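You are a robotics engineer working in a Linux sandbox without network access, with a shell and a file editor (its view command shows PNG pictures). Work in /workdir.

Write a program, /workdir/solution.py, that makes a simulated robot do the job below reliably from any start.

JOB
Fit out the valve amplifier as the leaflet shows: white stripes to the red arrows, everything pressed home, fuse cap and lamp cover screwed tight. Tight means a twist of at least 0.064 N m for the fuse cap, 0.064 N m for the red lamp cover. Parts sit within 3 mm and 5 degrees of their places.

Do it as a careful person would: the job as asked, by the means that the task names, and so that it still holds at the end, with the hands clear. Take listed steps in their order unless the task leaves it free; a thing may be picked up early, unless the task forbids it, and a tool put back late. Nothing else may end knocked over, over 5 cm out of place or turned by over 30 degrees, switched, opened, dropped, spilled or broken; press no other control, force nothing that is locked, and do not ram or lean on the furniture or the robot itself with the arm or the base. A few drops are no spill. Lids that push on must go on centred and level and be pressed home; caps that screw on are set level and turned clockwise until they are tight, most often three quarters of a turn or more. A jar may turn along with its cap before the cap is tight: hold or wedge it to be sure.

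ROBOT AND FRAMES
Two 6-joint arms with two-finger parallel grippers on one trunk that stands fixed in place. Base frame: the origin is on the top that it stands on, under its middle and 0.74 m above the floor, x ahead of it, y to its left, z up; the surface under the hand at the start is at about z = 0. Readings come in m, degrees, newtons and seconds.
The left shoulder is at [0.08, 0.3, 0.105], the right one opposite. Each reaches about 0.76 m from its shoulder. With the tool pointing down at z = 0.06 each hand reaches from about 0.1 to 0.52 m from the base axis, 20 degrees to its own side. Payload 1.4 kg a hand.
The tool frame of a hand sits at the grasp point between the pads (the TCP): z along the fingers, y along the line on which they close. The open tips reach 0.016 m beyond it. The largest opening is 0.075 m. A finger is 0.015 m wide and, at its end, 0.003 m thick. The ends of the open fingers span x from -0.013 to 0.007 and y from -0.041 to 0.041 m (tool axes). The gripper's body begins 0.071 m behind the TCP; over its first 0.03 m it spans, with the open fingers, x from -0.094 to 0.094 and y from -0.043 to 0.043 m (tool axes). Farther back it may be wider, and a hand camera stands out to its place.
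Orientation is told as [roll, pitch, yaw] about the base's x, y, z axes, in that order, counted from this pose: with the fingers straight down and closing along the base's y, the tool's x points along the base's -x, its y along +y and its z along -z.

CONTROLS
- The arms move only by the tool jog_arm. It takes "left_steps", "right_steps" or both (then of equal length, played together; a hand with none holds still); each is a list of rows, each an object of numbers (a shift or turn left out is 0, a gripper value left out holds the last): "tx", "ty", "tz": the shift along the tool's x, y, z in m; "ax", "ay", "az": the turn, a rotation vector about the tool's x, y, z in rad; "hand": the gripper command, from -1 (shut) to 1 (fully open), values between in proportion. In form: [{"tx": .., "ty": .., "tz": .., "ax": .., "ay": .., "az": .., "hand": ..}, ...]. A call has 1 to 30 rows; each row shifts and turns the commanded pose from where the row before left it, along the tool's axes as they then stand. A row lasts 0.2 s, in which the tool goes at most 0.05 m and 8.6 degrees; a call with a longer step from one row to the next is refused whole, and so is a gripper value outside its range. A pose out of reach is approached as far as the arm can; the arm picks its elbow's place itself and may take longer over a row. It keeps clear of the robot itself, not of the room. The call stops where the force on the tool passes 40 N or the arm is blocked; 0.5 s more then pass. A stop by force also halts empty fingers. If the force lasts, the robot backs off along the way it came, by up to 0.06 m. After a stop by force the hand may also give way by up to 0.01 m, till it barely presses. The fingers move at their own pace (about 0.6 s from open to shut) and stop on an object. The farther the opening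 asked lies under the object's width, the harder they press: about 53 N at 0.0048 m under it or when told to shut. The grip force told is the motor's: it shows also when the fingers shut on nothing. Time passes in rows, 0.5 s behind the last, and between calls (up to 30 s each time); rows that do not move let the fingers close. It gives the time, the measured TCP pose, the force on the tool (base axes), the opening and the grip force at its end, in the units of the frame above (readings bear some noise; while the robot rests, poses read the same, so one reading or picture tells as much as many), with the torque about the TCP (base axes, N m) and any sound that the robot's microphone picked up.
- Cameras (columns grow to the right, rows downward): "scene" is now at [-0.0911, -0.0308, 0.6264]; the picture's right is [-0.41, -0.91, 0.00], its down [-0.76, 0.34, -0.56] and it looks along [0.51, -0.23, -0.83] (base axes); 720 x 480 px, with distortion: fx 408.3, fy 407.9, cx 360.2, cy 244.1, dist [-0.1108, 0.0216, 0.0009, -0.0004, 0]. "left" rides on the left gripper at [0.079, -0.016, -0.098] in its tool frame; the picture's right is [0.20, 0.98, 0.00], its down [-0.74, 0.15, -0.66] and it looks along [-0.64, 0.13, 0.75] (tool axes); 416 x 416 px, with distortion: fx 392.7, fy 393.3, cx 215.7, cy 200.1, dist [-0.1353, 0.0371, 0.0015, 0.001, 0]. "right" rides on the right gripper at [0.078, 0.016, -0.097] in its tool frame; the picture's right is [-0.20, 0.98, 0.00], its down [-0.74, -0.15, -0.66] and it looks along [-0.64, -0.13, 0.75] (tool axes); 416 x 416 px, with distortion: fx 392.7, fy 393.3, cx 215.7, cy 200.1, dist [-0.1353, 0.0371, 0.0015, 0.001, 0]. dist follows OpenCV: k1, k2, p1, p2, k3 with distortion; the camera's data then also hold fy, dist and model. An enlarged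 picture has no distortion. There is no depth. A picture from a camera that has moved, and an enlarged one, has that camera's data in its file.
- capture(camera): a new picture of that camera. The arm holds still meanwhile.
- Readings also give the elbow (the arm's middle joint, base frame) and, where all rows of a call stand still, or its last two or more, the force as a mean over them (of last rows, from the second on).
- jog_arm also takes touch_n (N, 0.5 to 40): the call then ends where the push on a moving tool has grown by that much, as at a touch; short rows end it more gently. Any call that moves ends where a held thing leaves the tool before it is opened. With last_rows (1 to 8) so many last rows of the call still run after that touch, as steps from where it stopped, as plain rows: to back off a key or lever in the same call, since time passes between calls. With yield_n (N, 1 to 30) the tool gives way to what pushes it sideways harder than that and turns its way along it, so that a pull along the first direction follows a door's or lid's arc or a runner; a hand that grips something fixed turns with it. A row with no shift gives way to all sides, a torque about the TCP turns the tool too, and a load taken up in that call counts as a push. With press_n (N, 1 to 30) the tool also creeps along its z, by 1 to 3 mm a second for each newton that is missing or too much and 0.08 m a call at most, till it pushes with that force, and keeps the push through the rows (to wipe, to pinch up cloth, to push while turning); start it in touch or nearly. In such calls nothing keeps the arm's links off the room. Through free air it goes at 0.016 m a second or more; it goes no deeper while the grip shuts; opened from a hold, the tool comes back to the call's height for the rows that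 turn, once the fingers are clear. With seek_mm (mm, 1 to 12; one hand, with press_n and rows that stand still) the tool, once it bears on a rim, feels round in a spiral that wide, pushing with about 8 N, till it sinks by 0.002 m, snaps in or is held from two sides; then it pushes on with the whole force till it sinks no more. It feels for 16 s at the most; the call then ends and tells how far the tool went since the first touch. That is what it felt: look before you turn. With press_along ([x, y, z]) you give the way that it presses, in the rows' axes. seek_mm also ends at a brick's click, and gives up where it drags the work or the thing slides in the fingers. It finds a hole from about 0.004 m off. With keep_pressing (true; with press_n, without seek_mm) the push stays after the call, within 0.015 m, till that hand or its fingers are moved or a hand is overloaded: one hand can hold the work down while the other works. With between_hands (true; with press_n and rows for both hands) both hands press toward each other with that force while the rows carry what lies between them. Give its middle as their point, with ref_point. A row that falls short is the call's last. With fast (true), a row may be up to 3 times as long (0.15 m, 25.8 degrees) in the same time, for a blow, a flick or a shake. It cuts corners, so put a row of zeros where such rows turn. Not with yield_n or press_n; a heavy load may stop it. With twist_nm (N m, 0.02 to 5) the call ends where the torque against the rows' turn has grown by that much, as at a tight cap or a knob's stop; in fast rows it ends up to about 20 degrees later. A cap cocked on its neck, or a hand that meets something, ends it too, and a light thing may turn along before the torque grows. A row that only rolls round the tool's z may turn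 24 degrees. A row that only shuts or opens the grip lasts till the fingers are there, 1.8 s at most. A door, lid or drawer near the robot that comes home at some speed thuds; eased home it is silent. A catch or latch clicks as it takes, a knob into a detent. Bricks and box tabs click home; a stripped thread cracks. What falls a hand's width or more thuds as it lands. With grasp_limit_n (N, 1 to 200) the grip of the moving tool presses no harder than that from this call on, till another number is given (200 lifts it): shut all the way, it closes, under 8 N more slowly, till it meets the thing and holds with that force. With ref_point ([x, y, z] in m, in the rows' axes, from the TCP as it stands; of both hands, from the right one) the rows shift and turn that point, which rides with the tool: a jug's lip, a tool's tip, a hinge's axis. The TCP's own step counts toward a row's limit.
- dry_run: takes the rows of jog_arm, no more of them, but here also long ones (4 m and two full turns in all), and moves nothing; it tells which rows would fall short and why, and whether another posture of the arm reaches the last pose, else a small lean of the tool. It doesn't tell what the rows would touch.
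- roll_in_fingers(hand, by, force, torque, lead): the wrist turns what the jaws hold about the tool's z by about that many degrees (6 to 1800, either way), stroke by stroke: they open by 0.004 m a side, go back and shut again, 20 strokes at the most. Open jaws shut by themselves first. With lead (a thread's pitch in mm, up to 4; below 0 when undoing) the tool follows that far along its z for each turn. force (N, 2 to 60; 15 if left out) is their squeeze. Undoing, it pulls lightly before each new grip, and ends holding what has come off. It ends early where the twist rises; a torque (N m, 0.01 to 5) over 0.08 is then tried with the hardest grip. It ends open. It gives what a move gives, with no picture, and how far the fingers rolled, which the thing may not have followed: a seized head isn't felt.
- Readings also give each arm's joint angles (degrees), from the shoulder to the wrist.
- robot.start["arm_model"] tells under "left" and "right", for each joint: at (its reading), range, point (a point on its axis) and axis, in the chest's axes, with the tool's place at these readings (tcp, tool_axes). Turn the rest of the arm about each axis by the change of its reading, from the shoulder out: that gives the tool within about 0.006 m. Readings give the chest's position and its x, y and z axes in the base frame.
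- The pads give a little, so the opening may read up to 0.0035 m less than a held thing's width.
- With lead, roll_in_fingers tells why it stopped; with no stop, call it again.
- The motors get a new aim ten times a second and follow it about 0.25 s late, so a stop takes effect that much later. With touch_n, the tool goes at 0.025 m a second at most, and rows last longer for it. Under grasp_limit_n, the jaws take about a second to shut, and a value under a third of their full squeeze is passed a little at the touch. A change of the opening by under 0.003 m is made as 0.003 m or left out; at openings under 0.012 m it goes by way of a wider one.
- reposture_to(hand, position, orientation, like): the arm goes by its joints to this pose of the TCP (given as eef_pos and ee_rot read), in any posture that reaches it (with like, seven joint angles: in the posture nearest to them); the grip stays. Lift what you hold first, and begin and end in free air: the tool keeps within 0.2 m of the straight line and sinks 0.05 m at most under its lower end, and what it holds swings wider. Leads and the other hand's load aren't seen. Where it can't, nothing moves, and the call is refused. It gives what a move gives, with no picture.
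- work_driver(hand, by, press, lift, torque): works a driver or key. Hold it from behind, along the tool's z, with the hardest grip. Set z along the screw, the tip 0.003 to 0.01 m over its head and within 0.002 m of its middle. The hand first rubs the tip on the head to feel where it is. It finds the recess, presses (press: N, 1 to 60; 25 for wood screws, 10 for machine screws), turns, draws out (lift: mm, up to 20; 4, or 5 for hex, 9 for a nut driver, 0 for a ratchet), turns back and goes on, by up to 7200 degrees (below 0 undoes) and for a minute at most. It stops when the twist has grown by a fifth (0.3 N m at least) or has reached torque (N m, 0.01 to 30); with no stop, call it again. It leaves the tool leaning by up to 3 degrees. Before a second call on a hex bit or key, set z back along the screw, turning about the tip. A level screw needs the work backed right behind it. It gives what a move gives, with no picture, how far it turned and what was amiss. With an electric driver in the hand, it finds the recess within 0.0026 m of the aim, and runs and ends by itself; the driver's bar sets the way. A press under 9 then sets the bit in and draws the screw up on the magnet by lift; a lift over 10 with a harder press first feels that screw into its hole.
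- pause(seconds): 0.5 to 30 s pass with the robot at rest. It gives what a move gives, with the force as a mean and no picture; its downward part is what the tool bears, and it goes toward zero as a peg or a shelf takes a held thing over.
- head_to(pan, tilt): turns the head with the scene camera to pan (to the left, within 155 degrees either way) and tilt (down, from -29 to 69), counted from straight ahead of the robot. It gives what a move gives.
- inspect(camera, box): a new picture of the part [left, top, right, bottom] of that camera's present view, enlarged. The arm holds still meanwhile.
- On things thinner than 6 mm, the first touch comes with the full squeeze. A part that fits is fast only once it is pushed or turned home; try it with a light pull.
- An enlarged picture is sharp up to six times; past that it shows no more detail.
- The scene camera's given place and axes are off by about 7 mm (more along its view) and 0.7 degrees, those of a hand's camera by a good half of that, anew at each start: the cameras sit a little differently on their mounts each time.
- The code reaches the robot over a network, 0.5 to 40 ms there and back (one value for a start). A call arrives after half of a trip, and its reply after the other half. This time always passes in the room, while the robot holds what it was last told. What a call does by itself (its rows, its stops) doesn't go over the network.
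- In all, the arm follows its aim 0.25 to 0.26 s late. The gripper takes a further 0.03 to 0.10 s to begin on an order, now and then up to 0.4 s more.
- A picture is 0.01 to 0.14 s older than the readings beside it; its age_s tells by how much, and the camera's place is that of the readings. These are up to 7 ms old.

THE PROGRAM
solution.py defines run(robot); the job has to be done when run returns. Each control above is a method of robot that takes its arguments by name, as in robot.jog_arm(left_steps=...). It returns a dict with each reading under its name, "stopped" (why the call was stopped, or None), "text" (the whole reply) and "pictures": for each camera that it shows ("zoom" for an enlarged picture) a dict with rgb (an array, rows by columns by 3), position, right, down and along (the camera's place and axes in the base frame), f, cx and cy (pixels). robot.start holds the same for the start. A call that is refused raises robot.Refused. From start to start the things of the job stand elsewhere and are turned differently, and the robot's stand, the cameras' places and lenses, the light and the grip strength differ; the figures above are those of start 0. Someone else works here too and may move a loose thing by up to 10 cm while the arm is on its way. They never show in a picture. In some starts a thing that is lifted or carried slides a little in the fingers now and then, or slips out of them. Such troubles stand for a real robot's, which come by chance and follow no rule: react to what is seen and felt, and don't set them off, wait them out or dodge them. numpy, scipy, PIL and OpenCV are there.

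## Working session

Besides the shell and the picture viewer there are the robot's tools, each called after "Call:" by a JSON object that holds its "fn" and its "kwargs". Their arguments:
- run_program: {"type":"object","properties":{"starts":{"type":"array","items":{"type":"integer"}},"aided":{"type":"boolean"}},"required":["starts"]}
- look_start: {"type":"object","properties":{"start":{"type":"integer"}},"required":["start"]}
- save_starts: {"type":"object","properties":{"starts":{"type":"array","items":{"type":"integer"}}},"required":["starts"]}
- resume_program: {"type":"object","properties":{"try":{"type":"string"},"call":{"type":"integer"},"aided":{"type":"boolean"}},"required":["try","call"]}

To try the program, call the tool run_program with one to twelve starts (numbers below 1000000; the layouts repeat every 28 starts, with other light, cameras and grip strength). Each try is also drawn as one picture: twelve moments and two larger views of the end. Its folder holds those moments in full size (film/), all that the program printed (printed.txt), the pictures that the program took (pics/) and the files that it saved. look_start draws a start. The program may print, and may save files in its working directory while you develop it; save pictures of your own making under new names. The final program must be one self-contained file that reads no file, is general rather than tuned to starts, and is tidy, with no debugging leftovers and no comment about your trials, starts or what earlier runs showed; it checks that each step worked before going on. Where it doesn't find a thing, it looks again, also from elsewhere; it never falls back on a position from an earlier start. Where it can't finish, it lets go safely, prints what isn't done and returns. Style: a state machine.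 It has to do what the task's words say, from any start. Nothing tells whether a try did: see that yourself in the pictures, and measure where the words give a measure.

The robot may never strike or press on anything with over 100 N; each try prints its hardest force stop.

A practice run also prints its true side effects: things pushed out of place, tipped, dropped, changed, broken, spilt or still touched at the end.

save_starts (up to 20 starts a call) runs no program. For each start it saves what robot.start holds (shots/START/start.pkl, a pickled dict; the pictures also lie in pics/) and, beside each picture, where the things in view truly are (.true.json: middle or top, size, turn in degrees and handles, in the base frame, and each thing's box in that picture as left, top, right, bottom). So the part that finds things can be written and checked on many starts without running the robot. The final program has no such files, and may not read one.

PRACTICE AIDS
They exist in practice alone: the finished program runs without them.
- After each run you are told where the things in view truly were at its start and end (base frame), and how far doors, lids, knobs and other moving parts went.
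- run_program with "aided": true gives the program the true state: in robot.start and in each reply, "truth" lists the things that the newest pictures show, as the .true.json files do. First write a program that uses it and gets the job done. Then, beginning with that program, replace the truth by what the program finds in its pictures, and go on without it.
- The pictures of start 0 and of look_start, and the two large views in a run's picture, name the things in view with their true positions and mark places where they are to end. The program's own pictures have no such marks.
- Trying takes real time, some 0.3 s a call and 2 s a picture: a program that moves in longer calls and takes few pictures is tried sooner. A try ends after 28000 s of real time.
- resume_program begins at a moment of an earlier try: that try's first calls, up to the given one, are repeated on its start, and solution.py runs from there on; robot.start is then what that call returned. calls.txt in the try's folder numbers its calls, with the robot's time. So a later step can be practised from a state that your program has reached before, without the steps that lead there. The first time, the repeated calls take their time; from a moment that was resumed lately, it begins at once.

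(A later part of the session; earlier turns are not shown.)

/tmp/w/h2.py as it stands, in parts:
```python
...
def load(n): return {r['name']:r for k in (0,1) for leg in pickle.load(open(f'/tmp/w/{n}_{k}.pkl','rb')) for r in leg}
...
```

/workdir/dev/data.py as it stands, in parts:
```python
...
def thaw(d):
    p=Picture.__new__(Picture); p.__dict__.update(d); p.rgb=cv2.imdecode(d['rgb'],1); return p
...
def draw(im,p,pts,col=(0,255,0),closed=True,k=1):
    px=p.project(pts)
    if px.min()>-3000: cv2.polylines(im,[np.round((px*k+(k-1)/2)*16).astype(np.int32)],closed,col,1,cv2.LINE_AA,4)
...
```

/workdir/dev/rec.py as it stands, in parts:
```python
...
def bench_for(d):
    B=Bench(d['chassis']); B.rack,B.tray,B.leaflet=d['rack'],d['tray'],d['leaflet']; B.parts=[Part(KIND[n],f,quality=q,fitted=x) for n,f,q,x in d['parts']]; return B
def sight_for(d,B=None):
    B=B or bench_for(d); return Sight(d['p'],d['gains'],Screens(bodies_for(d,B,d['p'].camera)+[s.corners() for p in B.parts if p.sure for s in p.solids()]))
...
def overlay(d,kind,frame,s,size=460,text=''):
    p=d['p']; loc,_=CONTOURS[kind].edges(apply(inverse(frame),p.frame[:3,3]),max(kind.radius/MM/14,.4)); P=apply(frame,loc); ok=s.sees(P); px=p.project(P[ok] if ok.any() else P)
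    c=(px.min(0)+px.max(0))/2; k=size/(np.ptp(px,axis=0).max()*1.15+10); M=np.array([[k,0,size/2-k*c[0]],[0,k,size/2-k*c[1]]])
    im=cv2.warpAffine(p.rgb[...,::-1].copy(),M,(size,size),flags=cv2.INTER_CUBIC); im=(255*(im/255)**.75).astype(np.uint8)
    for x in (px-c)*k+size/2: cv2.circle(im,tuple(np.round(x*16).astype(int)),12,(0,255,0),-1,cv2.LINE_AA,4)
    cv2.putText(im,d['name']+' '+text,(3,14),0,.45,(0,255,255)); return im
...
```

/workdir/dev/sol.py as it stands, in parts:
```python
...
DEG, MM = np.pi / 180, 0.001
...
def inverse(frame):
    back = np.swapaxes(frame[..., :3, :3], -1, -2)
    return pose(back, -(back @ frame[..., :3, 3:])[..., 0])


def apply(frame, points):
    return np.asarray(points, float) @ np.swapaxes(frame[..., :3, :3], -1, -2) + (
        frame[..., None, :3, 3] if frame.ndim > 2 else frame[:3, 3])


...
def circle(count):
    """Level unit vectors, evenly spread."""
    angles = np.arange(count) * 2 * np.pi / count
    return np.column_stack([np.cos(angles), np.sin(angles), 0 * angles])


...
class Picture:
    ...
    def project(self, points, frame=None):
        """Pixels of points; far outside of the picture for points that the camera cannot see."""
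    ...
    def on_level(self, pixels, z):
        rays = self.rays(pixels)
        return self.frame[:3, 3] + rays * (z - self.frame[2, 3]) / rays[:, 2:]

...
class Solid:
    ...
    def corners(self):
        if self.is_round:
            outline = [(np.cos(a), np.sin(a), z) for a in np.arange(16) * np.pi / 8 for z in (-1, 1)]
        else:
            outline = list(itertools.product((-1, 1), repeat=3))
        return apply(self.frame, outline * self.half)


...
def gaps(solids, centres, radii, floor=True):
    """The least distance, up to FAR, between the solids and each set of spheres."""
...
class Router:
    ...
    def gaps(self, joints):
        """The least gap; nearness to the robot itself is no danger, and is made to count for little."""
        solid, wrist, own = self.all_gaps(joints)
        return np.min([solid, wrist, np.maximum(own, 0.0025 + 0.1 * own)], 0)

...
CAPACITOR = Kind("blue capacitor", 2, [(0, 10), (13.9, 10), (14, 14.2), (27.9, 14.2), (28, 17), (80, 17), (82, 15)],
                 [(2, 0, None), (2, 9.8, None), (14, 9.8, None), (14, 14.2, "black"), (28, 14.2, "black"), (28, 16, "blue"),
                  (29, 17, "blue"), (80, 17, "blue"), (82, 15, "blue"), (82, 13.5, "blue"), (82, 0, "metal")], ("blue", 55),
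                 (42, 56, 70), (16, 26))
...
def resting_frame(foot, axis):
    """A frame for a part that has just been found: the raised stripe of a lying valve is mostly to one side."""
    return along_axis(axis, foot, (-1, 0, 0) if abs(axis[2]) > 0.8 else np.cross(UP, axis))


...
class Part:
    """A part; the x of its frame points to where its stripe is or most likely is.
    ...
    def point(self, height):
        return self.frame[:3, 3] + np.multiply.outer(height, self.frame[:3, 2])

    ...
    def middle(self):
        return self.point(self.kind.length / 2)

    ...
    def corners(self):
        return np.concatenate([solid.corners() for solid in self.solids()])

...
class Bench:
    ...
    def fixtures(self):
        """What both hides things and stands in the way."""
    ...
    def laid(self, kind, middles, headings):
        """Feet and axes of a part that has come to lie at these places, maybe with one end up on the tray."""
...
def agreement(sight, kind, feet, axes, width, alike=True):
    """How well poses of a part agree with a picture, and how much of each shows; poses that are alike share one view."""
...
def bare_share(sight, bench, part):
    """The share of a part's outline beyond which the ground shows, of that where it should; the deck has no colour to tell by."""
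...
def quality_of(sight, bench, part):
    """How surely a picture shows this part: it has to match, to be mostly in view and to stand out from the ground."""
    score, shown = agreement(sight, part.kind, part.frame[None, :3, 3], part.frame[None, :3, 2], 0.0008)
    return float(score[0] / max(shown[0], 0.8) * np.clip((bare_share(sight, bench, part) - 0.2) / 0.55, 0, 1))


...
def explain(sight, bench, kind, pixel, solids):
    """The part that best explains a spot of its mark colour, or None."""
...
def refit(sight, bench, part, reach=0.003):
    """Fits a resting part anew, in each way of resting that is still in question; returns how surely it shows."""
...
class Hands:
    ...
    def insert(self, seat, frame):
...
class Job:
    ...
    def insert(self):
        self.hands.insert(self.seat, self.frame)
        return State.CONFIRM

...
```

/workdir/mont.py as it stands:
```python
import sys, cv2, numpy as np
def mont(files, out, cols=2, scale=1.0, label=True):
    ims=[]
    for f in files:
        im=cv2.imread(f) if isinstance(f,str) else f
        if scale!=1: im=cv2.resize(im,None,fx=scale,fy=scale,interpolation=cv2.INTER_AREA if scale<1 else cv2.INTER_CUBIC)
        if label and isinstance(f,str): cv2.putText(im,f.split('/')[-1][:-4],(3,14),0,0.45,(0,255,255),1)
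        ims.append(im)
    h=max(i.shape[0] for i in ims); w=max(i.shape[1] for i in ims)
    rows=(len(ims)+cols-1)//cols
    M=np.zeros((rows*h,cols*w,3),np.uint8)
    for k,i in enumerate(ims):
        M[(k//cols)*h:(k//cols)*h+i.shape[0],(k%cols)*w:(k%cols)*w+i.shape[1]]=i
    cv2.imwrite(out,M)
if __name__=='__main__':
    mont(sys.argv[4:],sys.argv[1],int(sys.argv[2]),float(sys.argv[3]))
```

View /tmp/a.png

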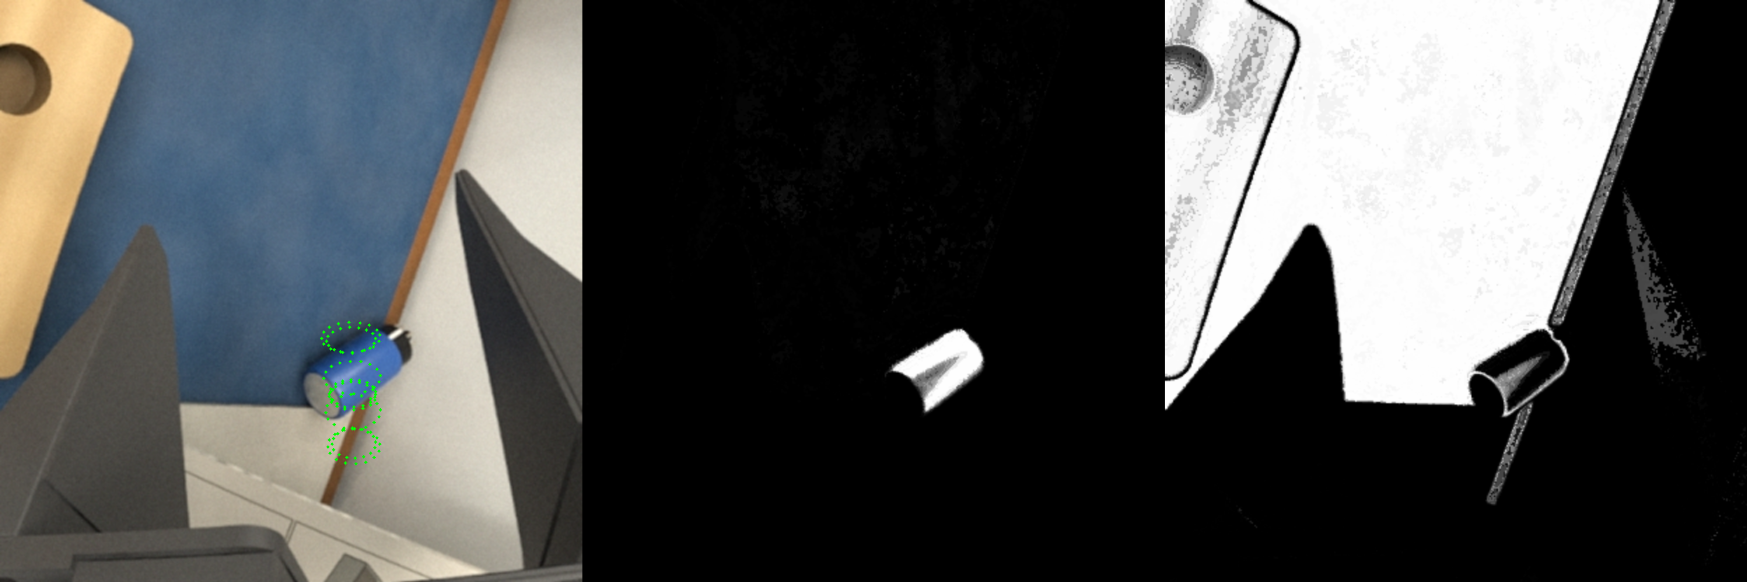

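```bash
cd /workdir; ls -lt dev | head -50; cat dev/data.py; ls -lt /tmp/w | head -30
```

```text
total 396
-rw-r--r-- 1 agent agent 181172 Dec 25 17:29 sol.py
drwxr-xr-x 2 agent agent   4096 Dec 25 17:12 __pycache__
-rw-r--r-- 1 agent agent  10408 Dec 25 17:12 wrap.py
-rw-r--r-- 1 agent agent    542 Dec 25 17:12 w_inj.py
-rw-r--r-- 1 agent agent   2285 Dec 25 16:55 w_fric.py
-rw-r--r-- 1 agent agent    258 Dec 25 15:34 w_all.py
-rw-r--r-- 1 agent agent   1144 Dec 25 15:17 e_fold.py
-rw-r--r-- 1 agent agent   1969 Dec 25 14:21 w_scr.py
-rw-r--r-- 1 agent agent    226 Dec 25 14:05 w_sub.py
-rw-r--r-- 1 agent agent    560 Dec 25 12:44 symb2.py
-rw-r--r-- 1 agent agent   2764 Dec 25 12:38 symb.py
-rw-r--r-- 1 agent agent   1748 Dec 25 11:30 w_dry.py
-rw-r--r-- 1 agent agent   3631 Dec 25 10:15 w_slant.py
-rw-r--r-- 1 agent agent   1974 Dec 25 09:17 rec.py
-rw-r--r-- 1 agent agent   2134 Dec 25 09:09 w_data.py
-rw-r--r-- 1 agent agent   3094 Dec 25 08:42 data.py
-rw-r--r-- 1 agent agent   1068 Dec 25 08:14 why.py
-rw-r--r-- 1 agent agent 105031 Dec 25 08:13 layouts.pkl
-rw-r--r-- 1 agent agent   3575 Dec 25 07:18 e6.py
-rw-r--r-- 1 agent agent   2858 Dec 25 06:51 e5.py
-rw-r--r-- 1 agent agent   4299 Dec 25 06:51 exp.py
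-rw-r--r-- 1 agent agent   2926 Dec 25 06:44 e4.py
-rw-r--r-- 1 agent agent   3290 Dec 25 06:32 e3.py
-rw-r--r-- 1 agent agent   2336 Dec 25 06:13 e2.py
-rw-r--r-- 1 agent agent   1438 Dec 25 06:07 e1.py
-rw-r--r-- 1 agent agent   4206 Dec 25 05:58 kin0.py
import sys,glob,pickle,time,warnings; sys.path.insert(0,'/workdir/dev'); sys.path.insert(0,'/workdir'); warnings.simplefilter('ignore')
from sol import *
from mont import mont
np.set_printoptions(precision=1,suppress=True,linewidth=200)
def thaw(d):
    p=Picture.__new__(Picture); p.__dict__.update(d); p.rgb=cv2.imdecode(d['rgb'],1); return p
def load(i,pics=True):
    f=[f for n in (14,15,16,17) for f in glob.glob(f'/workdir/runs/0{n}_start{i}/rec.pkl')][-1]
    D=pickle.load(open(f,'rb')); T={}
    for r in D['rec']:
        if pics: r['p']=thaw(r['pic'])
        for t in r['truth']:
            if 'centre' in t and not any(u['name']==t['name'] and np.linalg.norm(np.subtract(u['centre'],t['centre']))<.01 for u in T.values()): T[len(T)]=t
    D['truth']=list(T.values()); D['chassis']=D['rec'][-1]['chassis']; D['start']=pickle.load(open(f'/workdir/shots/{i}/start.pkl','rb'))
    return D
def true_chassis(D):
    t=[t for t in D['truth'] if t['name']=='amplifier chassis']
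    if t: return flat_pose(*t[0]['centre'][:2],(t[0]['yaw']+90)*DEG)@pose(place=(-.0045,.002,0))
    return flat_pose(.3405,-.278,0)
def truths(D):
    G=D['chassis']@inverse(true_chassis(D)); out=[]
    for t in D['truth']:
        t=dict(t); t['c']=apply(G,t['centre']); t['y']=t.get('yaw',0)*DEG+heading(G[:3,0]); out.append(t)
    return out
def draw(im,p,pts,col=(0,255,0),closed=True,k=1):
    px=p.project(pts)
    if px.min()>-3000: cv2.polylines(im,[np.round((px*k+(k-1)/2)*16).astype(np.int32)],closed,col,1,cv2.LINE_AA,4)
def bgr(p,k=1): return cv2.resize(p.rgb[...,::-1].copy(),None,fx=k,fy=k,interpolation=cv2.INTER_CUBIC)
def bodies_for(r,bench,cam,fx=True):
    b=[s.corners() for s in bench.fixtures()] if fx else [s.corners() for s in bench.fixtures()[:10]]
    for S in SIDES:
        if S!=cam: b+=[s.corners() for s in arm_solids(S,r['joints'][S])]
        b+=finger_corners(tool_pose(S,r['joints'][S]),r['width'][S])
    return b
def recalibrate(D,tiles=True):
    C=Calibration(D['start']); C.nominal_mount=D['mount']; C.state=D['state'].copy(); C.covariance=D['cov'].copy()
    R=[r for r in D['rec'] if r['p'].camera=='scene']
    if tiles:
        for r in R:
            if r['tag']=='wide': C.head_moved()
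            elif r['tag']=='tile': r['n']=C.take_in(r['p'],Screens([]),.012)
    C.head_moved()
    for r in R: C.locate(r['p'])
    D['chassis']=C.chassis; return C
def scene_setup(i,tiles=True):
    D=load(i); R=[r for r in D['rec'][1:] if r['p'].camera=='scene']; recalibrate(D,tiles); B=Bench(D['chassis']); S=[]; g=np.ones(3)
    for r in R:
        sc=Screens(bodies_for(r,B,'scene',False)); h=white_balance(r['p'],B.chassis,sc); g=g if h is None else h; r['g']=h; S.append(Sight(r['p'],g,sc))
    B.rack=fit_outline(S,B.rack,board_outline(RACK_HALF,RACK_TOP),'wood'); B.tray=fit_outline(S,B.tray,board_outline(TRAY_HALF,TRAY_TOP),'wood'); B.leaflet=fit_outline(S,B.leaflet,leaflet_outline,'pale')
    for s,r in zip(S,R): s.screens=Screens(bodies_for(r,B,'scene'))
    return D,B,[s for s,r in zip(S,R) if r['tag']=='tile'],[s for s,r in zip(S,R) if r['tag']=='wide']
total 254416
-rw-r--r-- 1 agent agent      1099 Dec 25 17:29 f2.py
-rw-r--r-- 1 agent agent       822 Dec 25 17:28 f1.py
-rw-r--r-- 1 agent agent       782 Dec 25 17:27 where.py
-rw-r--r-- 1 agent agent       167 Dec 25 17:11 dk4.txt
-rw-r--r-- 1 agent agent        16 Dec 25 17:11 dk0.txt
-rw-r--r-- 1 agent agent       417 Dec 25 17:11 dk2.py
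-rw-r--r-- 1 agent agent       823 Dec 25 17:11 dk.py
-rw-r--r-- 1 agent agent       824 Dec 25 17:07 e3.py
-rw-r--r-- 1 agent agent      9753 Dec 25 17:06 e2.py
-rw-r--r-- 1 agent agent      5815 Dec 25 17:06 e1.py
-rw-r--r-- 1 agent agent       641 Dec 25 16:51 lv.py
-rw-r--r-- 1 agent agent      1121 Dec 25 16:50 fr2.py
-rw-r--r-- 1 agent agent       880 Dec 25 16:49 fr.py
-rw-r--r-- 1 agent agent       781 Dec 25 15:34 k2.py
-rw-r--r-- 1 agent agent       367 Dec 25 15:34 e5.py
-rw-r--r-- 1 agent agent      1638 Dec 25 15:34 k3.py
-rw-r--r-- 1 agent agent       320 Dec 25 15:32 k1.py
-rw-r--r-- 1 agent agent      2053 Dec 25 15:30 e4.py
-rw-r--r-- 1 agent agent       491 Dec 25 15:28 h3.py
-rw-r--r-- 1 agent agent    391300 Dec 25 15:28 n1_1.pkl
-rw-r--r-- 1 agent agent    343452 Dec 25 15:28 n1_0.pkl
-rw-r--r-- 1 agent agent    391300 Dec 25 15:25 old_1.pkl
-rw-r--r-- 1 agent agent    343452 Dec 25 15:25 old_0.pkl
-rw-r--r-- 1 agent agent      2063 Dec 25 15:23 n1.py
-rw-r--r-- 1 agent agent       947 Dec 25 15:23 h2.py
-rw-r--r-- 1 agent agent      1575 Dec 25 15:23 h1.py
-rw-r--r-- 1 agent agent       435 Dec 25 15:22 c2.py
-rw-r--r-- 1 agent agent       405 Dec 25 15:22 c1.py
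-rw-r--r-- 1 agent agent       972 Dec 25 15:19 a4.py
```

```bash
cd /workdir; ls -t /tmp/w/*.py | xargs grep -l "scene_setup" | head; echo; cat /tmp/w/n1.py; cat /tmp/w/dk.py; cat /tmp/w/sub.py; cat /tmp/w/where.py
```

```text
/tmp/w/s1.py
/tmp/w/fuse.py
/tmp/w/unseen.py
/tmp/w/pol2.py
/tmp/w/pol.py
/tmp/w/stripe.py
/tmp/w/mk.py
/tmp/w/t10.py
/tmp/w/t9.py
/tmp/w/t2.py

def fit_held(sight, part, tool):
    """Fits a part between the fingers: as it was, as it has slid down, or else anywhere near; returns the share of its edges that are met."""
    kind, squared = part.kind, pinched(part.kind, inverse(tool) @ part.frame)
    pinch, least, skew = apply(tool @ squared[0], squared[1] * UP), DOUBTFUL * kind.least, 4 * DEG if kind.length > 0.05 else 10 * DEG
    pads, across = tool[:3, 1], abs(unit(part.middle - sight.eye) @ part.frame[:3, 2]) > END_ON
    down = unit(pads * pads[2] - UP)
    ways = np.kron(np.eye(2), [np.cross(pads, down), pads, down])
    still = np.array([0.0008, 0.0004, 0.0008, 0.7 * DEG, 1 * DEG, 0.7 * DEG])[:, None] * ways
    slid = np.array([0.0012, 0.0005, 0.003, 1.5 * DEG, 2 * DEG, 1.5 * DEG])[:, None] * ways
    loose = np.array([0.003, 0.0005, 0.003, 1.5 * DEG, 5 * DEG, 1.5 * DEG])[:, None] * ways
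    if across:
        still[3::2] = slid[3::2] = loose[3::2] = 0
        still[:3, :3] -= 0.7 * np.outer(still[:3, :3] @ part.frame[:3, 2], part.frame[:3, 2])

    def likely(frame, met):
        grip = inverse(tool) @ frame
        square, height = pinched(kind, grip)
        off = np.linalg.norm(apply(grip, height * UP) - apply(square, height * UP)) > 0.003 or grip[:3, 2] @ square[:3, 2] < np.cos(skew)
        return (part.frame, min(met, 0.6 * kind.least)) if off else (frame, met)

    frame, met = likely(*fit_edges(sight, kind, part.frame, pinch, still))
    near = 1.8 * np.vstack([np.eye(6)[::2], -np.eye(6)[::2]])
    far = [(x, 0, z, 0, turn, 0) for x, z, turn in itertools.product((-3, 0, 3), (-3, 0, 3), (-4, 0, 4))]
    for moves, starts, gain, enough in ((slid, np.outer((1.5, 3), np.eye(6)[2]), 0.05, 2.0), (loose, near, 0.12, least), (loose, far, 0.05, least)):
        other, better = fit_near(sight, kind, tool @ squared[0], pinch, moves, np.array(starts), likely)
        if better > max(met + gain + 0.1 * across, least):
            frame, met = other, better
        if met > enough:
            part.move_to(frame[:3, 3], frame[:3, 2])
            break
    return met
import sys; sys.path.insert(0,'/workdir/dev')
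from rec import *
n=0; t=time.time()
for d in recs(sys.argv[1])[int(sys.argv[2])::int(sys.argv[3])]:
    p=d['p']
    if not p.distortion.any(): continue
    B=bench_for(d); B.has_lost=True
    B.parts.append(Part(KIND[d['kind']],d['frame'],quality=1))
    for q in B.parts: q.handled=q.fitted
    s=sight_for(d,B)
    cells=B.ground_cells(); cells=cells[cells[:,2]>DECK_Z]
    vis=s.sees(cells).mean()
    if vis<.15: continue
    n+=1
    for k in [k for k in KINDS if k not in (SHIELD,FUSE)]:
        for f in find_parts([s],B,[k]):
            if f.middle[2]>DECK_Z: print(d['name'],d['tag'],'vis %.2f'%vis,k.name,'q %.2f'%f.quality,'SURE' if f.sure else '',apply(inverse(B.chassis),f.middle)*1000,'stands',f.stands,flush=True)
print('pictures',n,'t %.0f'%(time.time()-t))
def sub(f,a,b,n=1):
    f='/workdir/src/'+f.replace('.py','')+'.py' if '/' not in f else f
    s=open(f).read(); assert s.count(a)>=1,(f,a); assert n==0 or s.count(a)==1,('many',f,a); open(f,'w').write(s.replace(a,b))
def between(f,a,z,b):
    """replace from a up to (not including) z"""
    f='/workdir/src/'+f.replace('.py','')+'.py' if '/' not in f else f
    s=open(f).read(); assert s.count(a)==1,(f,a,s.count(a)); i=s.index(a); j=s.index(z,i+1) if z else len(s); open(f,'w').write(s[:i]+b+s[j:])
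import sys,json,glob; sys.path.insert(0,'/workdir/dev')
from data import *
run,out=sys.argv[1],[]; P=np.array(eval(sys.argv[2])); first=int(sys.argv[3]); 
for f in sorted(glob.glob(f'/workdir/runs/{run}/pics/*.json')):
    if 'true' in f or int(f.split('/')[-1][:3])<first: continue
    j=json.load(open(f)); j['rgb']=cv2.imread(f[:-4]+'png')
    if j['rgb'] is None: continue
    try: p=Picture('x',j)
    except Exception as e: continue
    px=p.project(P)
    if p.holds(px,5):
        im=p.rgb.copy(); cv2.circle(im,tuple(np.round(px).astype(int)),int(.05/p.scale_at(P)),(0,255,0),1); im=cv2.resize(im,(380,380*im.shape[0]//im.shape[1])); cv2.putText(im,f.split('/')[-1][:-5],(3,14),0,.5,(0,255,255)); out.append(im)
print(len(out)); mont(out[:int(sys.argv[4])],'/tmp/a.png',4)
```

```bash
cd /workdir; cat src/65_edges.py
```

```text
# ----------------------------------------------------------------------------
# Measuring a part exactly by its edges
# ----------------------------------------------------------------------------

@dataclass
class Contour:
    """What shows as edges: rims, and the sides of opaque and of clear stretches. All are (height, radius) in mm."""

    opaque: list
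    rims: list
    clear: tuple = ()

    def edges(self, eye, spacing):
        """Points on the edges that show from a place in the part's frame, and the ways in which the edges run."""
        eye, points, runs = eye / MM, [], []
        for line in (*self.opaque, *self.clear):
            for (z0, r0), (z1, r1) in zip(line, line[1:]):
                slope = (r1 - r0) / (z1 - z0)
                cosine = (r0 + slope * (eye[2] - z0)) / np.hypot(*eye[:2])
                count = round((z1 - z0) * np.hypot(*unit(eye - z0 * UP)[:2]) / spacing / (1 + (line in self.clear)))
                for angle in heading(eye) + np.array([1, -1]) * np.arccos(cosine) if abs(cosine) < 1 else ():
                    out, rise = np.array([np.cos(angle), np.sin(angle), 0]), (np.arange(count)[:, None] + 0.5) / max(count, 1) * (z1 - z0)
                    points.append((r0 + slope * rise) * out + (z0 + rise) * UP)
                    runs.append(np.tile(unit(slope * out + UP), (count, 1)))
        for z, radius in self.rims:
            ring = circle(int(5 * radius / spacing))
            points.append(radius * ring + z * UP)
            runs.append(np.cross(UP, ring))
        points, runs = np.concatenate(points), np.concatenate(runs)
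        rays, shows = eye - points, np.ones(len(points), bool)
        nearest = -np.sum(points[:, :2] * rays[:, :2], 1) / np.sum(rays[:, :2] ** 2, 1)
        for heights, radii in map(np.transpose, self.opaque):
            levels = np.clip(heights, heights[0] + 0.01, heights[-1] - 0.01)
            shares = np.column_stack([nearest, (levels - points[:, 2:]) / (rays[:, 2:] + 1e-9)])
            x, y, z = np.moveaxis(points[:, None] + shares[..., None] * rays[:, None], -1, 0)
            shows &= ~np.any((shares > 0) & (np.hypot(x, y) < np.interp(z, heights, radii, 0, 0) - 0.1), 1)
        return points[shows] * MM, runs[shows]


def valve_contour(base_top, micas, getter, glass):
    base, discs = [(14, 12.7), (15, 14.3), (base_top, 14.3)], [[(z - 0.3, 10.7), (z + 0.3, 10.7)] for z in micas]
    return Contour([base, *discs, getter], base + [getter[0]] + [(z, 10.7) for z in micas], [[(base_top, 12.8)] + glass])


CONTOURS = {
    TALL: valve_contour(32.4, (43.4, 80.5), [(92.8, 14), (97.4, 10.8), (99.4, 4)],
                        [(37, 16), (89.9, 15.9), (94.8, 14.3), (98.5, 9), (100, 3)]),
    RECTIFIER: valve_contour(36.5, (48, 92), [(104.2, 12), (108.7, 10.7), (111, 3)],
                             [(43.4, 14), (76.8, 19.3), (88, 16.5), (94.6, 13.1), (104, 12.8), (109, 10.8)]),
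    SHORT: valve_contour(32.4, (44, 57.2), [(72, 10.3), (73.8, 7.5), (75.2, 3)], [(36.6, 13.7), (67.2, 13.8), (71.3, 12), (74.2, 7.7), (76, 3)]),
    CAPACITOR: Contour([[(14, 12.7), (15, 14.3), (28, 14.3)], [(28, 15.7), (29, 16.9), (80.3, 16.9), (82, 14.6)]],
                       [(14, 12.7), (15, 14.3), (28, 15.7), (29, 16.9), (82, 14.6), (82, 13.5)]),
    SHIELD: Contour([[(0, 17.6), (7.3, 17.6), (9, 17.15), (67.9, 17.15), (70, 15.2)]],
                    [(0, 17.6), (0, 16.4), (67.9, 17.15), (70, 15.2), (70, 7.5)]),
    KNOB: Contour([[(0, 11.65), (3, 11.65)], [(3, 10.2), (16.2, 9.1), (17, 8.15)]], [(0, 11.65), (3, 11.65), (17, 8.15)]),
    COVER: Contour([[(0, 9.9), (12, 9.8), (13, 8.6), (20.3, 8.3), (24, 5.8), (25.3, 2.8)]], [(0, 9.9), (0, 7)]),
    CAP: Contour([[(0, 10.05), (16, 10.05), (18, 8.6)]], [(0, 10.05), (18, 8.6)]),
    BULB: Contour([[(0, 4.45), (14, 4.45)], [(14, 4.55), (22.5, 4.75), (26, 3.3)]], [(0, 4.45), (14, 4.55), (26, 3.3)]),
    FUSE: Contour([[(0, 3.15), (6, 3.15)], [(6, 2.95), (26, 2.95)], [(26, 3.15), (32, 3.15)]], [(0, 3.15), (6, 3.15), (26, 3.15), (32, 3.15)]),
    FUSE_IN_STAND: Contour([[(0, 9), (11.7, 9)], [(12, 2.95), (26, 2.95)], [(26, 3.15), (32, 3.15)]], [(0, 9), (11.7, 9), (26, 3.15), (32, 3.15)]),
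    FUSE_POST: Contour([[(0, 9.5), (19.1, 9.5)], [(20, 6.55), (25.2, 6.55)]], [(19.1, 9.5), (20, 6.55), (25.2, 6.55), (25.2, 3.3)]),
    SOCKET: Contour([[(0, 16.05), (3.5, 16.05)]], [(3.5, 16.05)]),
    SHAFT: Contour([[(2, 3), (13, 3)]], [(2, 3), (13, 3)]),
    LAMP_POST: Contour([[(0, 9.5), (7, 9.5)], [(7, 6.6), (13, 6.6)]], [(6.8, 9.5), (13, 6.6), (13.5, 5.3)]),
}


def edges_across(sight, pixels, normals, reach):
    """For each pixel, how far off along its normal the strongest edges lie, and how clear they are."""
    steps, along = np.arange(-int(reach) - 3, int(reach) + 4), normals[:, ::-1] * (1, -1)
    lines = np.mean([sample(sight.rgb, pixels[:, None] + steps[:, None] * normals[:, None] + side * along[:, None]) for side in (-1.2, 0, 1.2)], 0)
    slope = np.linalg.norm(lines[:, 2:] - lines[:, :-2], axis=-1)
    before, here, after = slope[:, :-2], slope[:, 1:-1], slope[:, 2:]
    clear = np.where((here > before) & (here >= after), np.tanh((here / np.sqrt(lines[:, 2:-2].mean(-1) + 10)) ** 2 / 3), 0)
    places = steps[2:-2] + 0.5 * (before - after) / np.minimum(before - 2 * here + after, -1e-6)
    best = np.argsort(-clear * np.exp(-0.5 * (steps[2:-2] / reach) ** 2), axis=1)[:, :6]
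    return np.take_along_axis(places, best, 1), np.take_along_axis(clear, best, 1)


def fit_edges(sight, kind, frame, pivot, moves):
    """Fits a part to the edges in a picture; returns its frame and the share of its edges that are met.

    The moves are shifts and turns about the pivot by which it may well be off.
    """
    picture, total, scale = sight.picture, np.zeros(len(moves)), sight.picture.scale_at(pivot)
    fine, chance = max(0.00015 / scale, 0.6), np.random.default_rng(0)

    def moved(offsets):
        return pose(place=pivot) @ from_step(offsets @ moves) @ pose(place=-pivot) @ frame

    for doubt in (1.0, 0.15):
        now = moved(total)
        local, runs = CONTOURS[kind].edges(apply(inverse(now), sight.eye), max(kind.radius / MM / 14, 0.4))
        points = apply(now, local)
        shows = sight.sees(points)
        if shows.sum() < 20:
            return frame, 0.0
        points, runs = points[shows], runs[shows] @ now[:3, :3].T
        pixels = picture.project(points)
        normals = unit(picture.project(points + 1e-4 * runs) - pixels)[:, ::-1] * (1, -1)
        shifts = moves[:, None, :3] + np.cross(moves[:, None, 3:], points - pivot)
        effects = np.sum((picture.project(points + 0.01 * shifts) - pixels) * normals, -1) / 0.01
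        spread = doubt * np.percentile(np.linalg.norm(effects, axis=0), 80)
        places, clear = edges_across(sight, pixels, normals, 2.5 * spread + 3 * fine)
        offsets = doubt * chance.normal(size=(int(50 * doubt), len(moves))) * np.linspace(0, 1.5, int(50 * doubt))[:, None]
        for width in np.geomspace(max(0.4 * spread, 1.5 * fine), fine, 10):
            votes = clear * np.exp(-0.5 * ((places - (offsets @ effects)[..., None]) / width) ** 2)
            weights = votes / (votes.sum(-1, keepdims=True) + 0.2) * 25 / len(points) / width ** 2
            normal = np.einsum("mn,in,jn->mij", weights.sum(-1), effects, effects) + np.eye(len(moves))
            offsets = np.linalg.solve(normal, ((weights * places).sum(-1) @ effects.T - total)[..., None])[..., 0]
        met = votes.max(-1).mean(1)
        best = np.argmax(met - 0.005 * np.sum((offsets + total) ** 2, 1))
        total = total + offsets[best]
    return moved(total), float(met[best]) * min(shows.mean() / 0.3, 1)


def fit_near(sight, kind, frame, pivot, moves, starts, judge=lambda *fit: fit):
    """The best fit from the frame itself and from some starts, which are given as multiples of the moves."""
    fits = []
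    for offsets in [np.zeros(len(moves)), *starts]:
        step = offsets @ moves
        start = pose(place=pivot) @ from_step(step) @ pose(place=-pivot) @ frame
        fitted, met = judge(*fit_edges(sight, kind, start, pivot + step[:3], moves))
        fits.append((met - 0.03 * offsets.any(), fitted, met))
    return max(fits, key=lambda fit: fit[0])[1:]


def end_on(sight, part, reach):
    """The moves that show if a camera looks along a long part from close by, which are mostly those across its view; else None."""
    ray = unit(part.middle - sight.eye)
    if part.kind.length > 0.05 and abs(ray @ part.frame[:3, 2]) > END_ON and sight.picture.scale_at(part.middle) < 0.0005:
        return np.array([reach, reach, 0.4 * reach, 1 * DEG, 1 * DEG, 0])[:, None] * np.kron(np.eye(2), along_axis(ray, ray)[:3, :3].T)
    return None


def base_share(sight, kind, frame):
    """How much a valve's base has its own colour, as far as it is in view."""
    if not kind.stripe:
        return 1.0
    points = apply(frame, np.linspace(*kind.stripe, 4)[:, None, None] * MM * UP + 0.0143 * circle(24))
    shows = sight.sees(points) & (circle(24) @ frame[:3, :3].T @ unit(sight.eye - points.mean((0, 1))) > 0.4)
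    shares = sight.share(sight.picture.project(points), COLOURS.index(kind.look[3][2]))
    return (shares[shows].sum() + 3) / (shows.sum() + 3)


def refit(sight, bench, part, reach=0.003):
    """Fits a resting part anew, in each way of resting that is still in question; returns how surely it shows."""
    kind, fits = FUSE_IN_STAND if part.in_stand else part.kind, []
    across = end_on(sight, part, reach) if part.examined else None
    starts = [bench.rested(part, way) for way in ((1,) if part.oriented or part.stands or across is not None else (1, -1))]
    if kind in STANDERS and not part.handled and not part.stands:
        starts.append(bench.stood(kind, part.middle))
    for foot, axis in starts:
        start, stands = along_axis(axis, foot), abs(axis[2]) > 0.8
        moves = np.diag([reach, reach, 0.0015, 1 * DEG, 1 * DEG, 0 if stands else reach / kind.length]) if across is None else across
        frame, met = fit_near(sight, kind, start, part.middle, moves, 1.8 * circle(4) @ np.eye(3, 6))
        if (part.examined or stands > part.stands) and met < part.kind.least:
            wider = fit_near(sight, kind, start, part.middle, moves, 3.6 * circle(10) @ np.eye(3, 6))[0]
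            wider, better = fit_edges(sight, kind, wider, part.middle, moves)
            frame, met = (wider, better) if better > met + 0.03 else (frame, met)
        met *= 1 if part.examined else min(base_share(sight, kind, frame) / 0.3, 1)
        fits.append((met + 0.05 * stands, met, frame))
    fits.sort(key=lambda fit: -fit[0])
    _, met, frame = fits[0]
    if met > DOUBTFUL * part.kind.least:
        part.move_to(frame[:3, 3], frame[:3, 2])
        part.oriented |= met > part.kind.least and (len(fits) > 1 and met - fits[1][1] > 0.12 or part.stands)
        study(sight, part)
    return met


def pinched(kind, grip):
    """How a part sits in the tool's frame once the pads have centred it and squared it up, and the height at which they hold it."""
    foot, axis = grip[:3, 3], grip[:3, 2].copy()
    crosswise = abs(axis[1]) < 0.6
    height = np.clip((np.array([0, 0, TIP_Z - 0.005]) - foot) @ axis, 0, kind.length) if crosswise else kind.length / 2
    pinch = (foot + height * axis) * (1, 0, 1)
    axis = unit(axis * (1, not crosswise, 1))
    return along_axis(axis, pinch - height * axis, grip[:3, 0]), height


def fit_held(sight, part, tool):
    """Fits a part between the fingers: as it was, as it has slid down, or anywhere near; returns the share of its edges that are met."""
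    kind, squared = part.kind, pinched(part.kind, inverse(tool) @ part.frame)
    pinch, least, skew = apply(tool @ squared[0], squared[1] * UP), DOUBTFUL * kind.least, 4 * DEG if kind.length > 0.05 else 10 * DEG
    pads, across = tool[:3, 1], abs(unit(part.middle - sight.eye) @ part.frame[:3, 2]) > END_ON
    down = unit(pads * pads[2] - UP)
    ways = np.kron(np.eye(2), [np.cross(pads, down), pads, down])
    still = np.array([0.0008, 0.0004, 0.0008, 0.7 * DEG, 1 * DEG, 0.7 * DEG])[:, None] * ways
    slid = np.array([0.0012, 0.0005, 0.003, 1.5 * DEG, 2 * DEG, 1.5 * DEG])[:, None] * ways
    loose = np.array([0.003, 0.0005, 0.003, 1.5 * DEG, 5 * DEG, 1.5 * DEG])[:, None] * ways
    if across:
        still[3::2] = slid[3::2] = loose[3::2] = 0
        still[:3, :3] -= 0.7 * np.outer(still[:3, :3] @ part.frame[:3, 2], part.frame[:3, 2])

    def likely(frame, met):
        grip = inverse(tool) @ frame
        square, height = pinched(kind, grip)
        off = np.linalg.norm(apply(grip, height * UP) - apply(square, height * UP)) > 0.003 or grip[:3, 2] @ square[:3, 2] < np.cos(skew)
        return (part.frame, min(met, 0.6 * kind.least)) if off else (frame, met)

    frame, met = likely(*fit_edges(sight, kind, part.frame, pinch, still))
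    lower, near = np.outer((1.5, 3), np.eye(6)[2]), 1.8 * np.vstack([np.eye(6)[::2], -np.eye(6)[::2]])
    far = np.array([(x, 0, z, 0, turn, 0) for x, z, turn in itertools.product((-3, 0, 3), (-3, 0, 3), (-4, 0, 4))])
    for moves, starts, gain in ((slid, lower, 0.05), (loose, near, 0.12), (loose, far, 0.05)):
        if starts is not far or met < least:
            other, better = fit_near(sight, kind, tool @ squared[0], pinch, moves, starts, likely)
            if better > max(met + gain + 0.1 * across, least):
                frame, met = other, better
    if met > least:
        part.move_to(frame[:3, 3], frame[:3, 2])
    return met
```

```bash
cd /workdir; export OMP_NUM_THREADS=1 OPENBLAS_NUM_THREADS=1; python3 /tmp/w/f1.py; cat > /tmp/w/f2.py <<'E'
import sys; sys.path.insert(0,'/workdir/dev')
from rec import *
import sol
d=pickle.load(open(f'/workdir/runs/039_start7/m/018.pkl','rb')); d['p']=thaw(d['pic']); d['name']='x'
B=bench_for(d); s=sight_for(d,B); K=CAPACITOR
im=cv2.resize(d['p'].rgb[...,::-1].copy(),None,fx=2,fy=2,interpolation=cv2.INTER_CUBIC)
px=np.array([255.,260.])
part=explain(s,B,K,px,B.fixtures())
print(part.quality,refit(s,B,part),apply(inverse(B.chassis),part.middle)*1000)
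for x in s.picture.project(part.corners()): cv2.circle(im,tuple((x*2).astype(int)),2,(0,255,0),-1)
draw(im,s.picture,apply(B.chassis,[(x,y,0) for x,y in [(.375,y) for y in np.linspace(.1,.5,20)]]),(0,0,255),False,2)
draw(im,s.picture,apply(B.leaflet,[(x,.21,0) for x in np.linspace(0,.2,20)]),(0,0,255),False,2)
for q in [(131,290),(220,290),(232,360)]: print(q,apply(inverse(B.leaflet),s.picture.on_level(np.array(q,float),0))*1000)
cv2.imwrite('/tmp/a.png',im)
E
rm -f /tmp/a.png; python3 /tmp/w/f2.py
```

```text
chassis [ 350.2 -267.7    0. ] leaflet [189.6   3.5   0. ]
[251.8 281.6] []
[[372.  225.3   1. ]] [ True] [ True]
[330. 236.  17.] 38.472388907890114 q 0.10468488954721877 bare 0.37306052 (array([0.3], dtype=float32), array([1.])) 0.1242440429783092
[329.9 235.6  17. ] 37.65134529310808 q 0.10872178499390373 bare 0.37493607 (array([0.3], dtype=float32), array([1.])) 0.12361100410397696
[328.5 236.5  17. ] 35.16123397354279 q 0.12411908395163351 bare 0.3786871 (array([0.4], dtype=float32), array([1.])) 0.13984046694785562
0.1341973680634947 0.03405145227845026 [319.7 257.6  17. ]
(131, 290) [[ 48.7 207.6   0. ]]
(220, 290) [[143.2 210.7   0. ]]
(232, 360) [[199.3 137.6   0. ]]
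```

View /tmp/a.png

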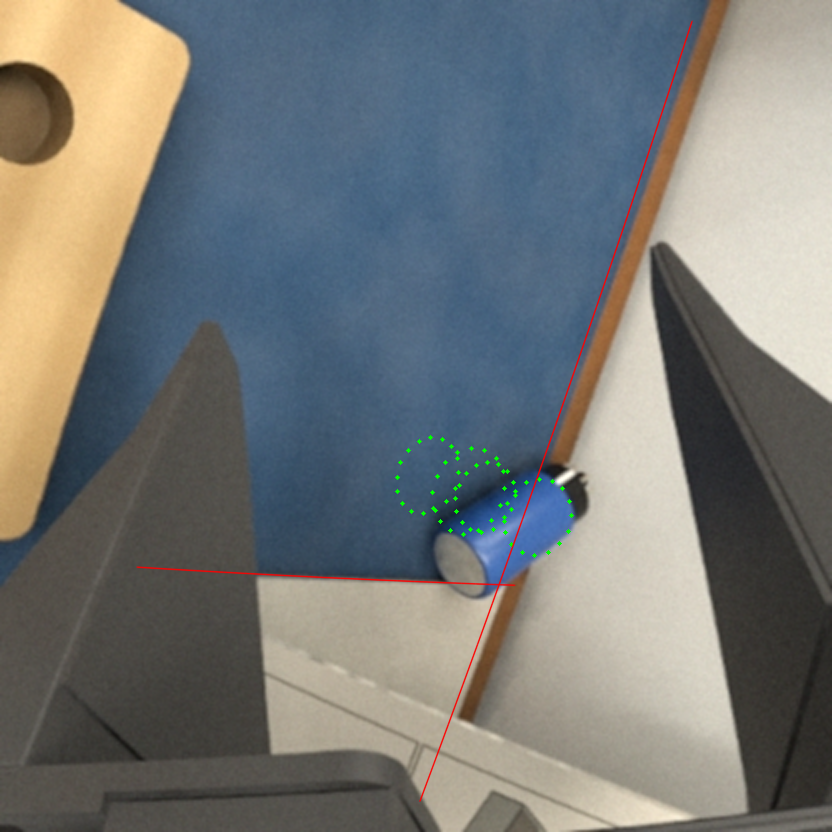

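```bash
cd /workdir; export OMP_NUM_THREADS=1 OPENBLAS_NUM_THREADS=1; cat > /tmp/w/f2.py <<'E'
import sys; sys.path.insert(0,'/workdir/dev')
from rec import *
import sol
d=pickle.load(open(f'/workdir/runs/039_start7/m/018.pkl','rb')); d['p']=thaw(d['pic']); d['name']='x'
B=bench_for(d); s=sight_for(d,B); K=CAPACITOR
best=[]
for x in np.arange(.32,.37,.005):
  for y in np.arange(.225,.27,.005):
    for h in np.arange(190,235,5):
        f,a=B.laid(K,apply(B.chassis,(x,y,.017)),np.array(h*DEG))
        best.append((agreement(s,K,f[None],a[None],.002)[0][0],x,y,h,f,a))
best.sort(key=lambda e:-e[0]); print([np.round(b[:4],3).tolist() for b in best[:3]])
part=Part(K,resting_frame(*best[0][4:])); print(quality_of(s,B,part),bare_share(s,B,part),refit(s,B,part),apply(inverse(B.chassis),part.middle)*1000)
print(gaps(B.fixtures(),part.point(np.array([.35,.5,.8])*K.length),.4*K.radius,floor=False), [ (i,round(float(gaps([so],part.point(np.array([.35,.5,.8])*K.length),.4*K.radius,floor=False)),3)) for i,so in enumerate(B.fixtures())])
cv2.imwrite('/tmp/a.png',overlay(d,K,part.frame,s))
print([ (p.kind.name,apply(inverse(B.chassis),p.middle)*1000) for p in B.parts if p.sure and p.middle[0]>.55])
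E
rm -f /tmp/a.png; python3 /tmp/w/f2.py
```

```text
[[0.412, 0.35, 0.255, 220.0], [0.39, 0.35, 0.25, 210.0], [0.386, 0.35, 0.255, 215.0]]
0.12208024816857943 0.41023022 0.6469933566051826 [351.1 252.2  16.8]
0.06 [(0, 0.06), (1, 0.06), (2, 0.06), (3, 0.06), (4, 0.06), (5, 0.06), (6, 0.06), (7, 0.06), (8, 0.06), (9, 0.06), (10, 0.06), (11, 0.06), (12, 0.06), (13, 0.06), (14, 0.06), (15, 0.06), (16, 0.06), (17, 0.06)]
[]
```

View /tmp/a.png

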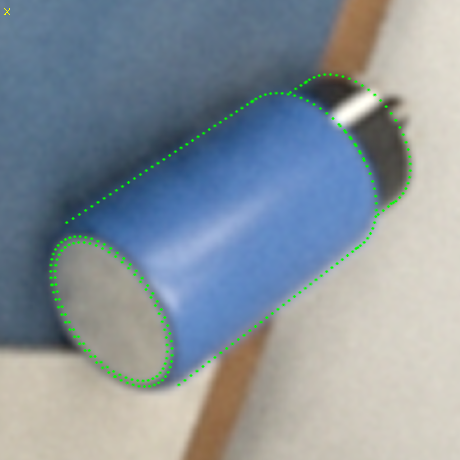

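```bash
cd /workdir; cat /tmp/w/s1.py; ls -t /tmp/w/*.py | xargs grep -l "take_stock" | head -5
```

```text
import sys; sys.path.insert(0,'/workdir/dev')
from data import *
import sol
out=[]
for i in map(int,sys.argv[2:]):
    D,B,S,W=scene_setup(i); T=truths(D); t0=time.time()
    B.rack=max((fit_rack(s,B.rack,.008) for s in S),key=lambda f:f[1])[0]
    cands=[]; ex=sol.explain
    def spy(sight,bench,kind,pixel,solids):
        p=ex(sight,bench,kind,pixel,solids)
        if p and p.quality>.12: cands.append((sight,p,p.frame.copy(),p.quality))
        return p
    sol.explain=spy; kept=find_parts(S,B,[k for k in KINDS if k is not FUSE]); sol.explain=ex; t1=time.time()
    print(i,"%.1f"%(t1-t0),[(k.name,k.count-sum(p.kind is k and p.sure for p in kept)) for k in KINDS if k is not FUSE and sum(p.kind is k and p.sure for p in kept)!=k.count],"FALSE",[(p.kind.name,round(p.quality,2),p.middle*1000) for p in kept if min([np.linalg.norm(t["c"]-p.middle) for t in T if t["name"]==p.kind.name],default=9)>.015],flush=True); continue
    for s,p,F,cq in cands:
        k=p.kind; P=Part(k,F); tt=[t for t in T if t['name']==k.name]; d=min([np.linalg.norm(t['c']-P.middle) for t in tt],default=9)
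        res=[]
        for flip in ([0] if P.stands else [0,1]):
            G=resting_frame(P.point(k.length),-F[:3,2]) if flip else F
            starts=np.pad(1.8*circle(4)[:,:2],((0,0),(0,4))) if k.length>.05 else []
            G,q=fit_near(s,k,G,P.middle,resting_moves(.003 if k.length>.05 else .002),starts); Q=Part(k,G)
            res.append((q,min([np.linalg.norm(t['c']-Q.middle) for t in tt],default=9),G))
        loc,_=CONTOURS[k].edges(apply(inverse(F),s.eye),1); 
        out.append(dict(i=i,kind=k.name,cq=cq,d=d,res=res,kept=p in kept,stands=P.stands,vis=s.sees(apply(F,loc)).mean(),j=S.index(s),F=F,nt=len(tt)))
    print(i,len(cands),'%.1f %.1f'%(t1-t0,time.time()-t1),flush=True)
pickle.dump(out,open(sys.argv[1],'wb'))
/tmp/w/unseen.py
```

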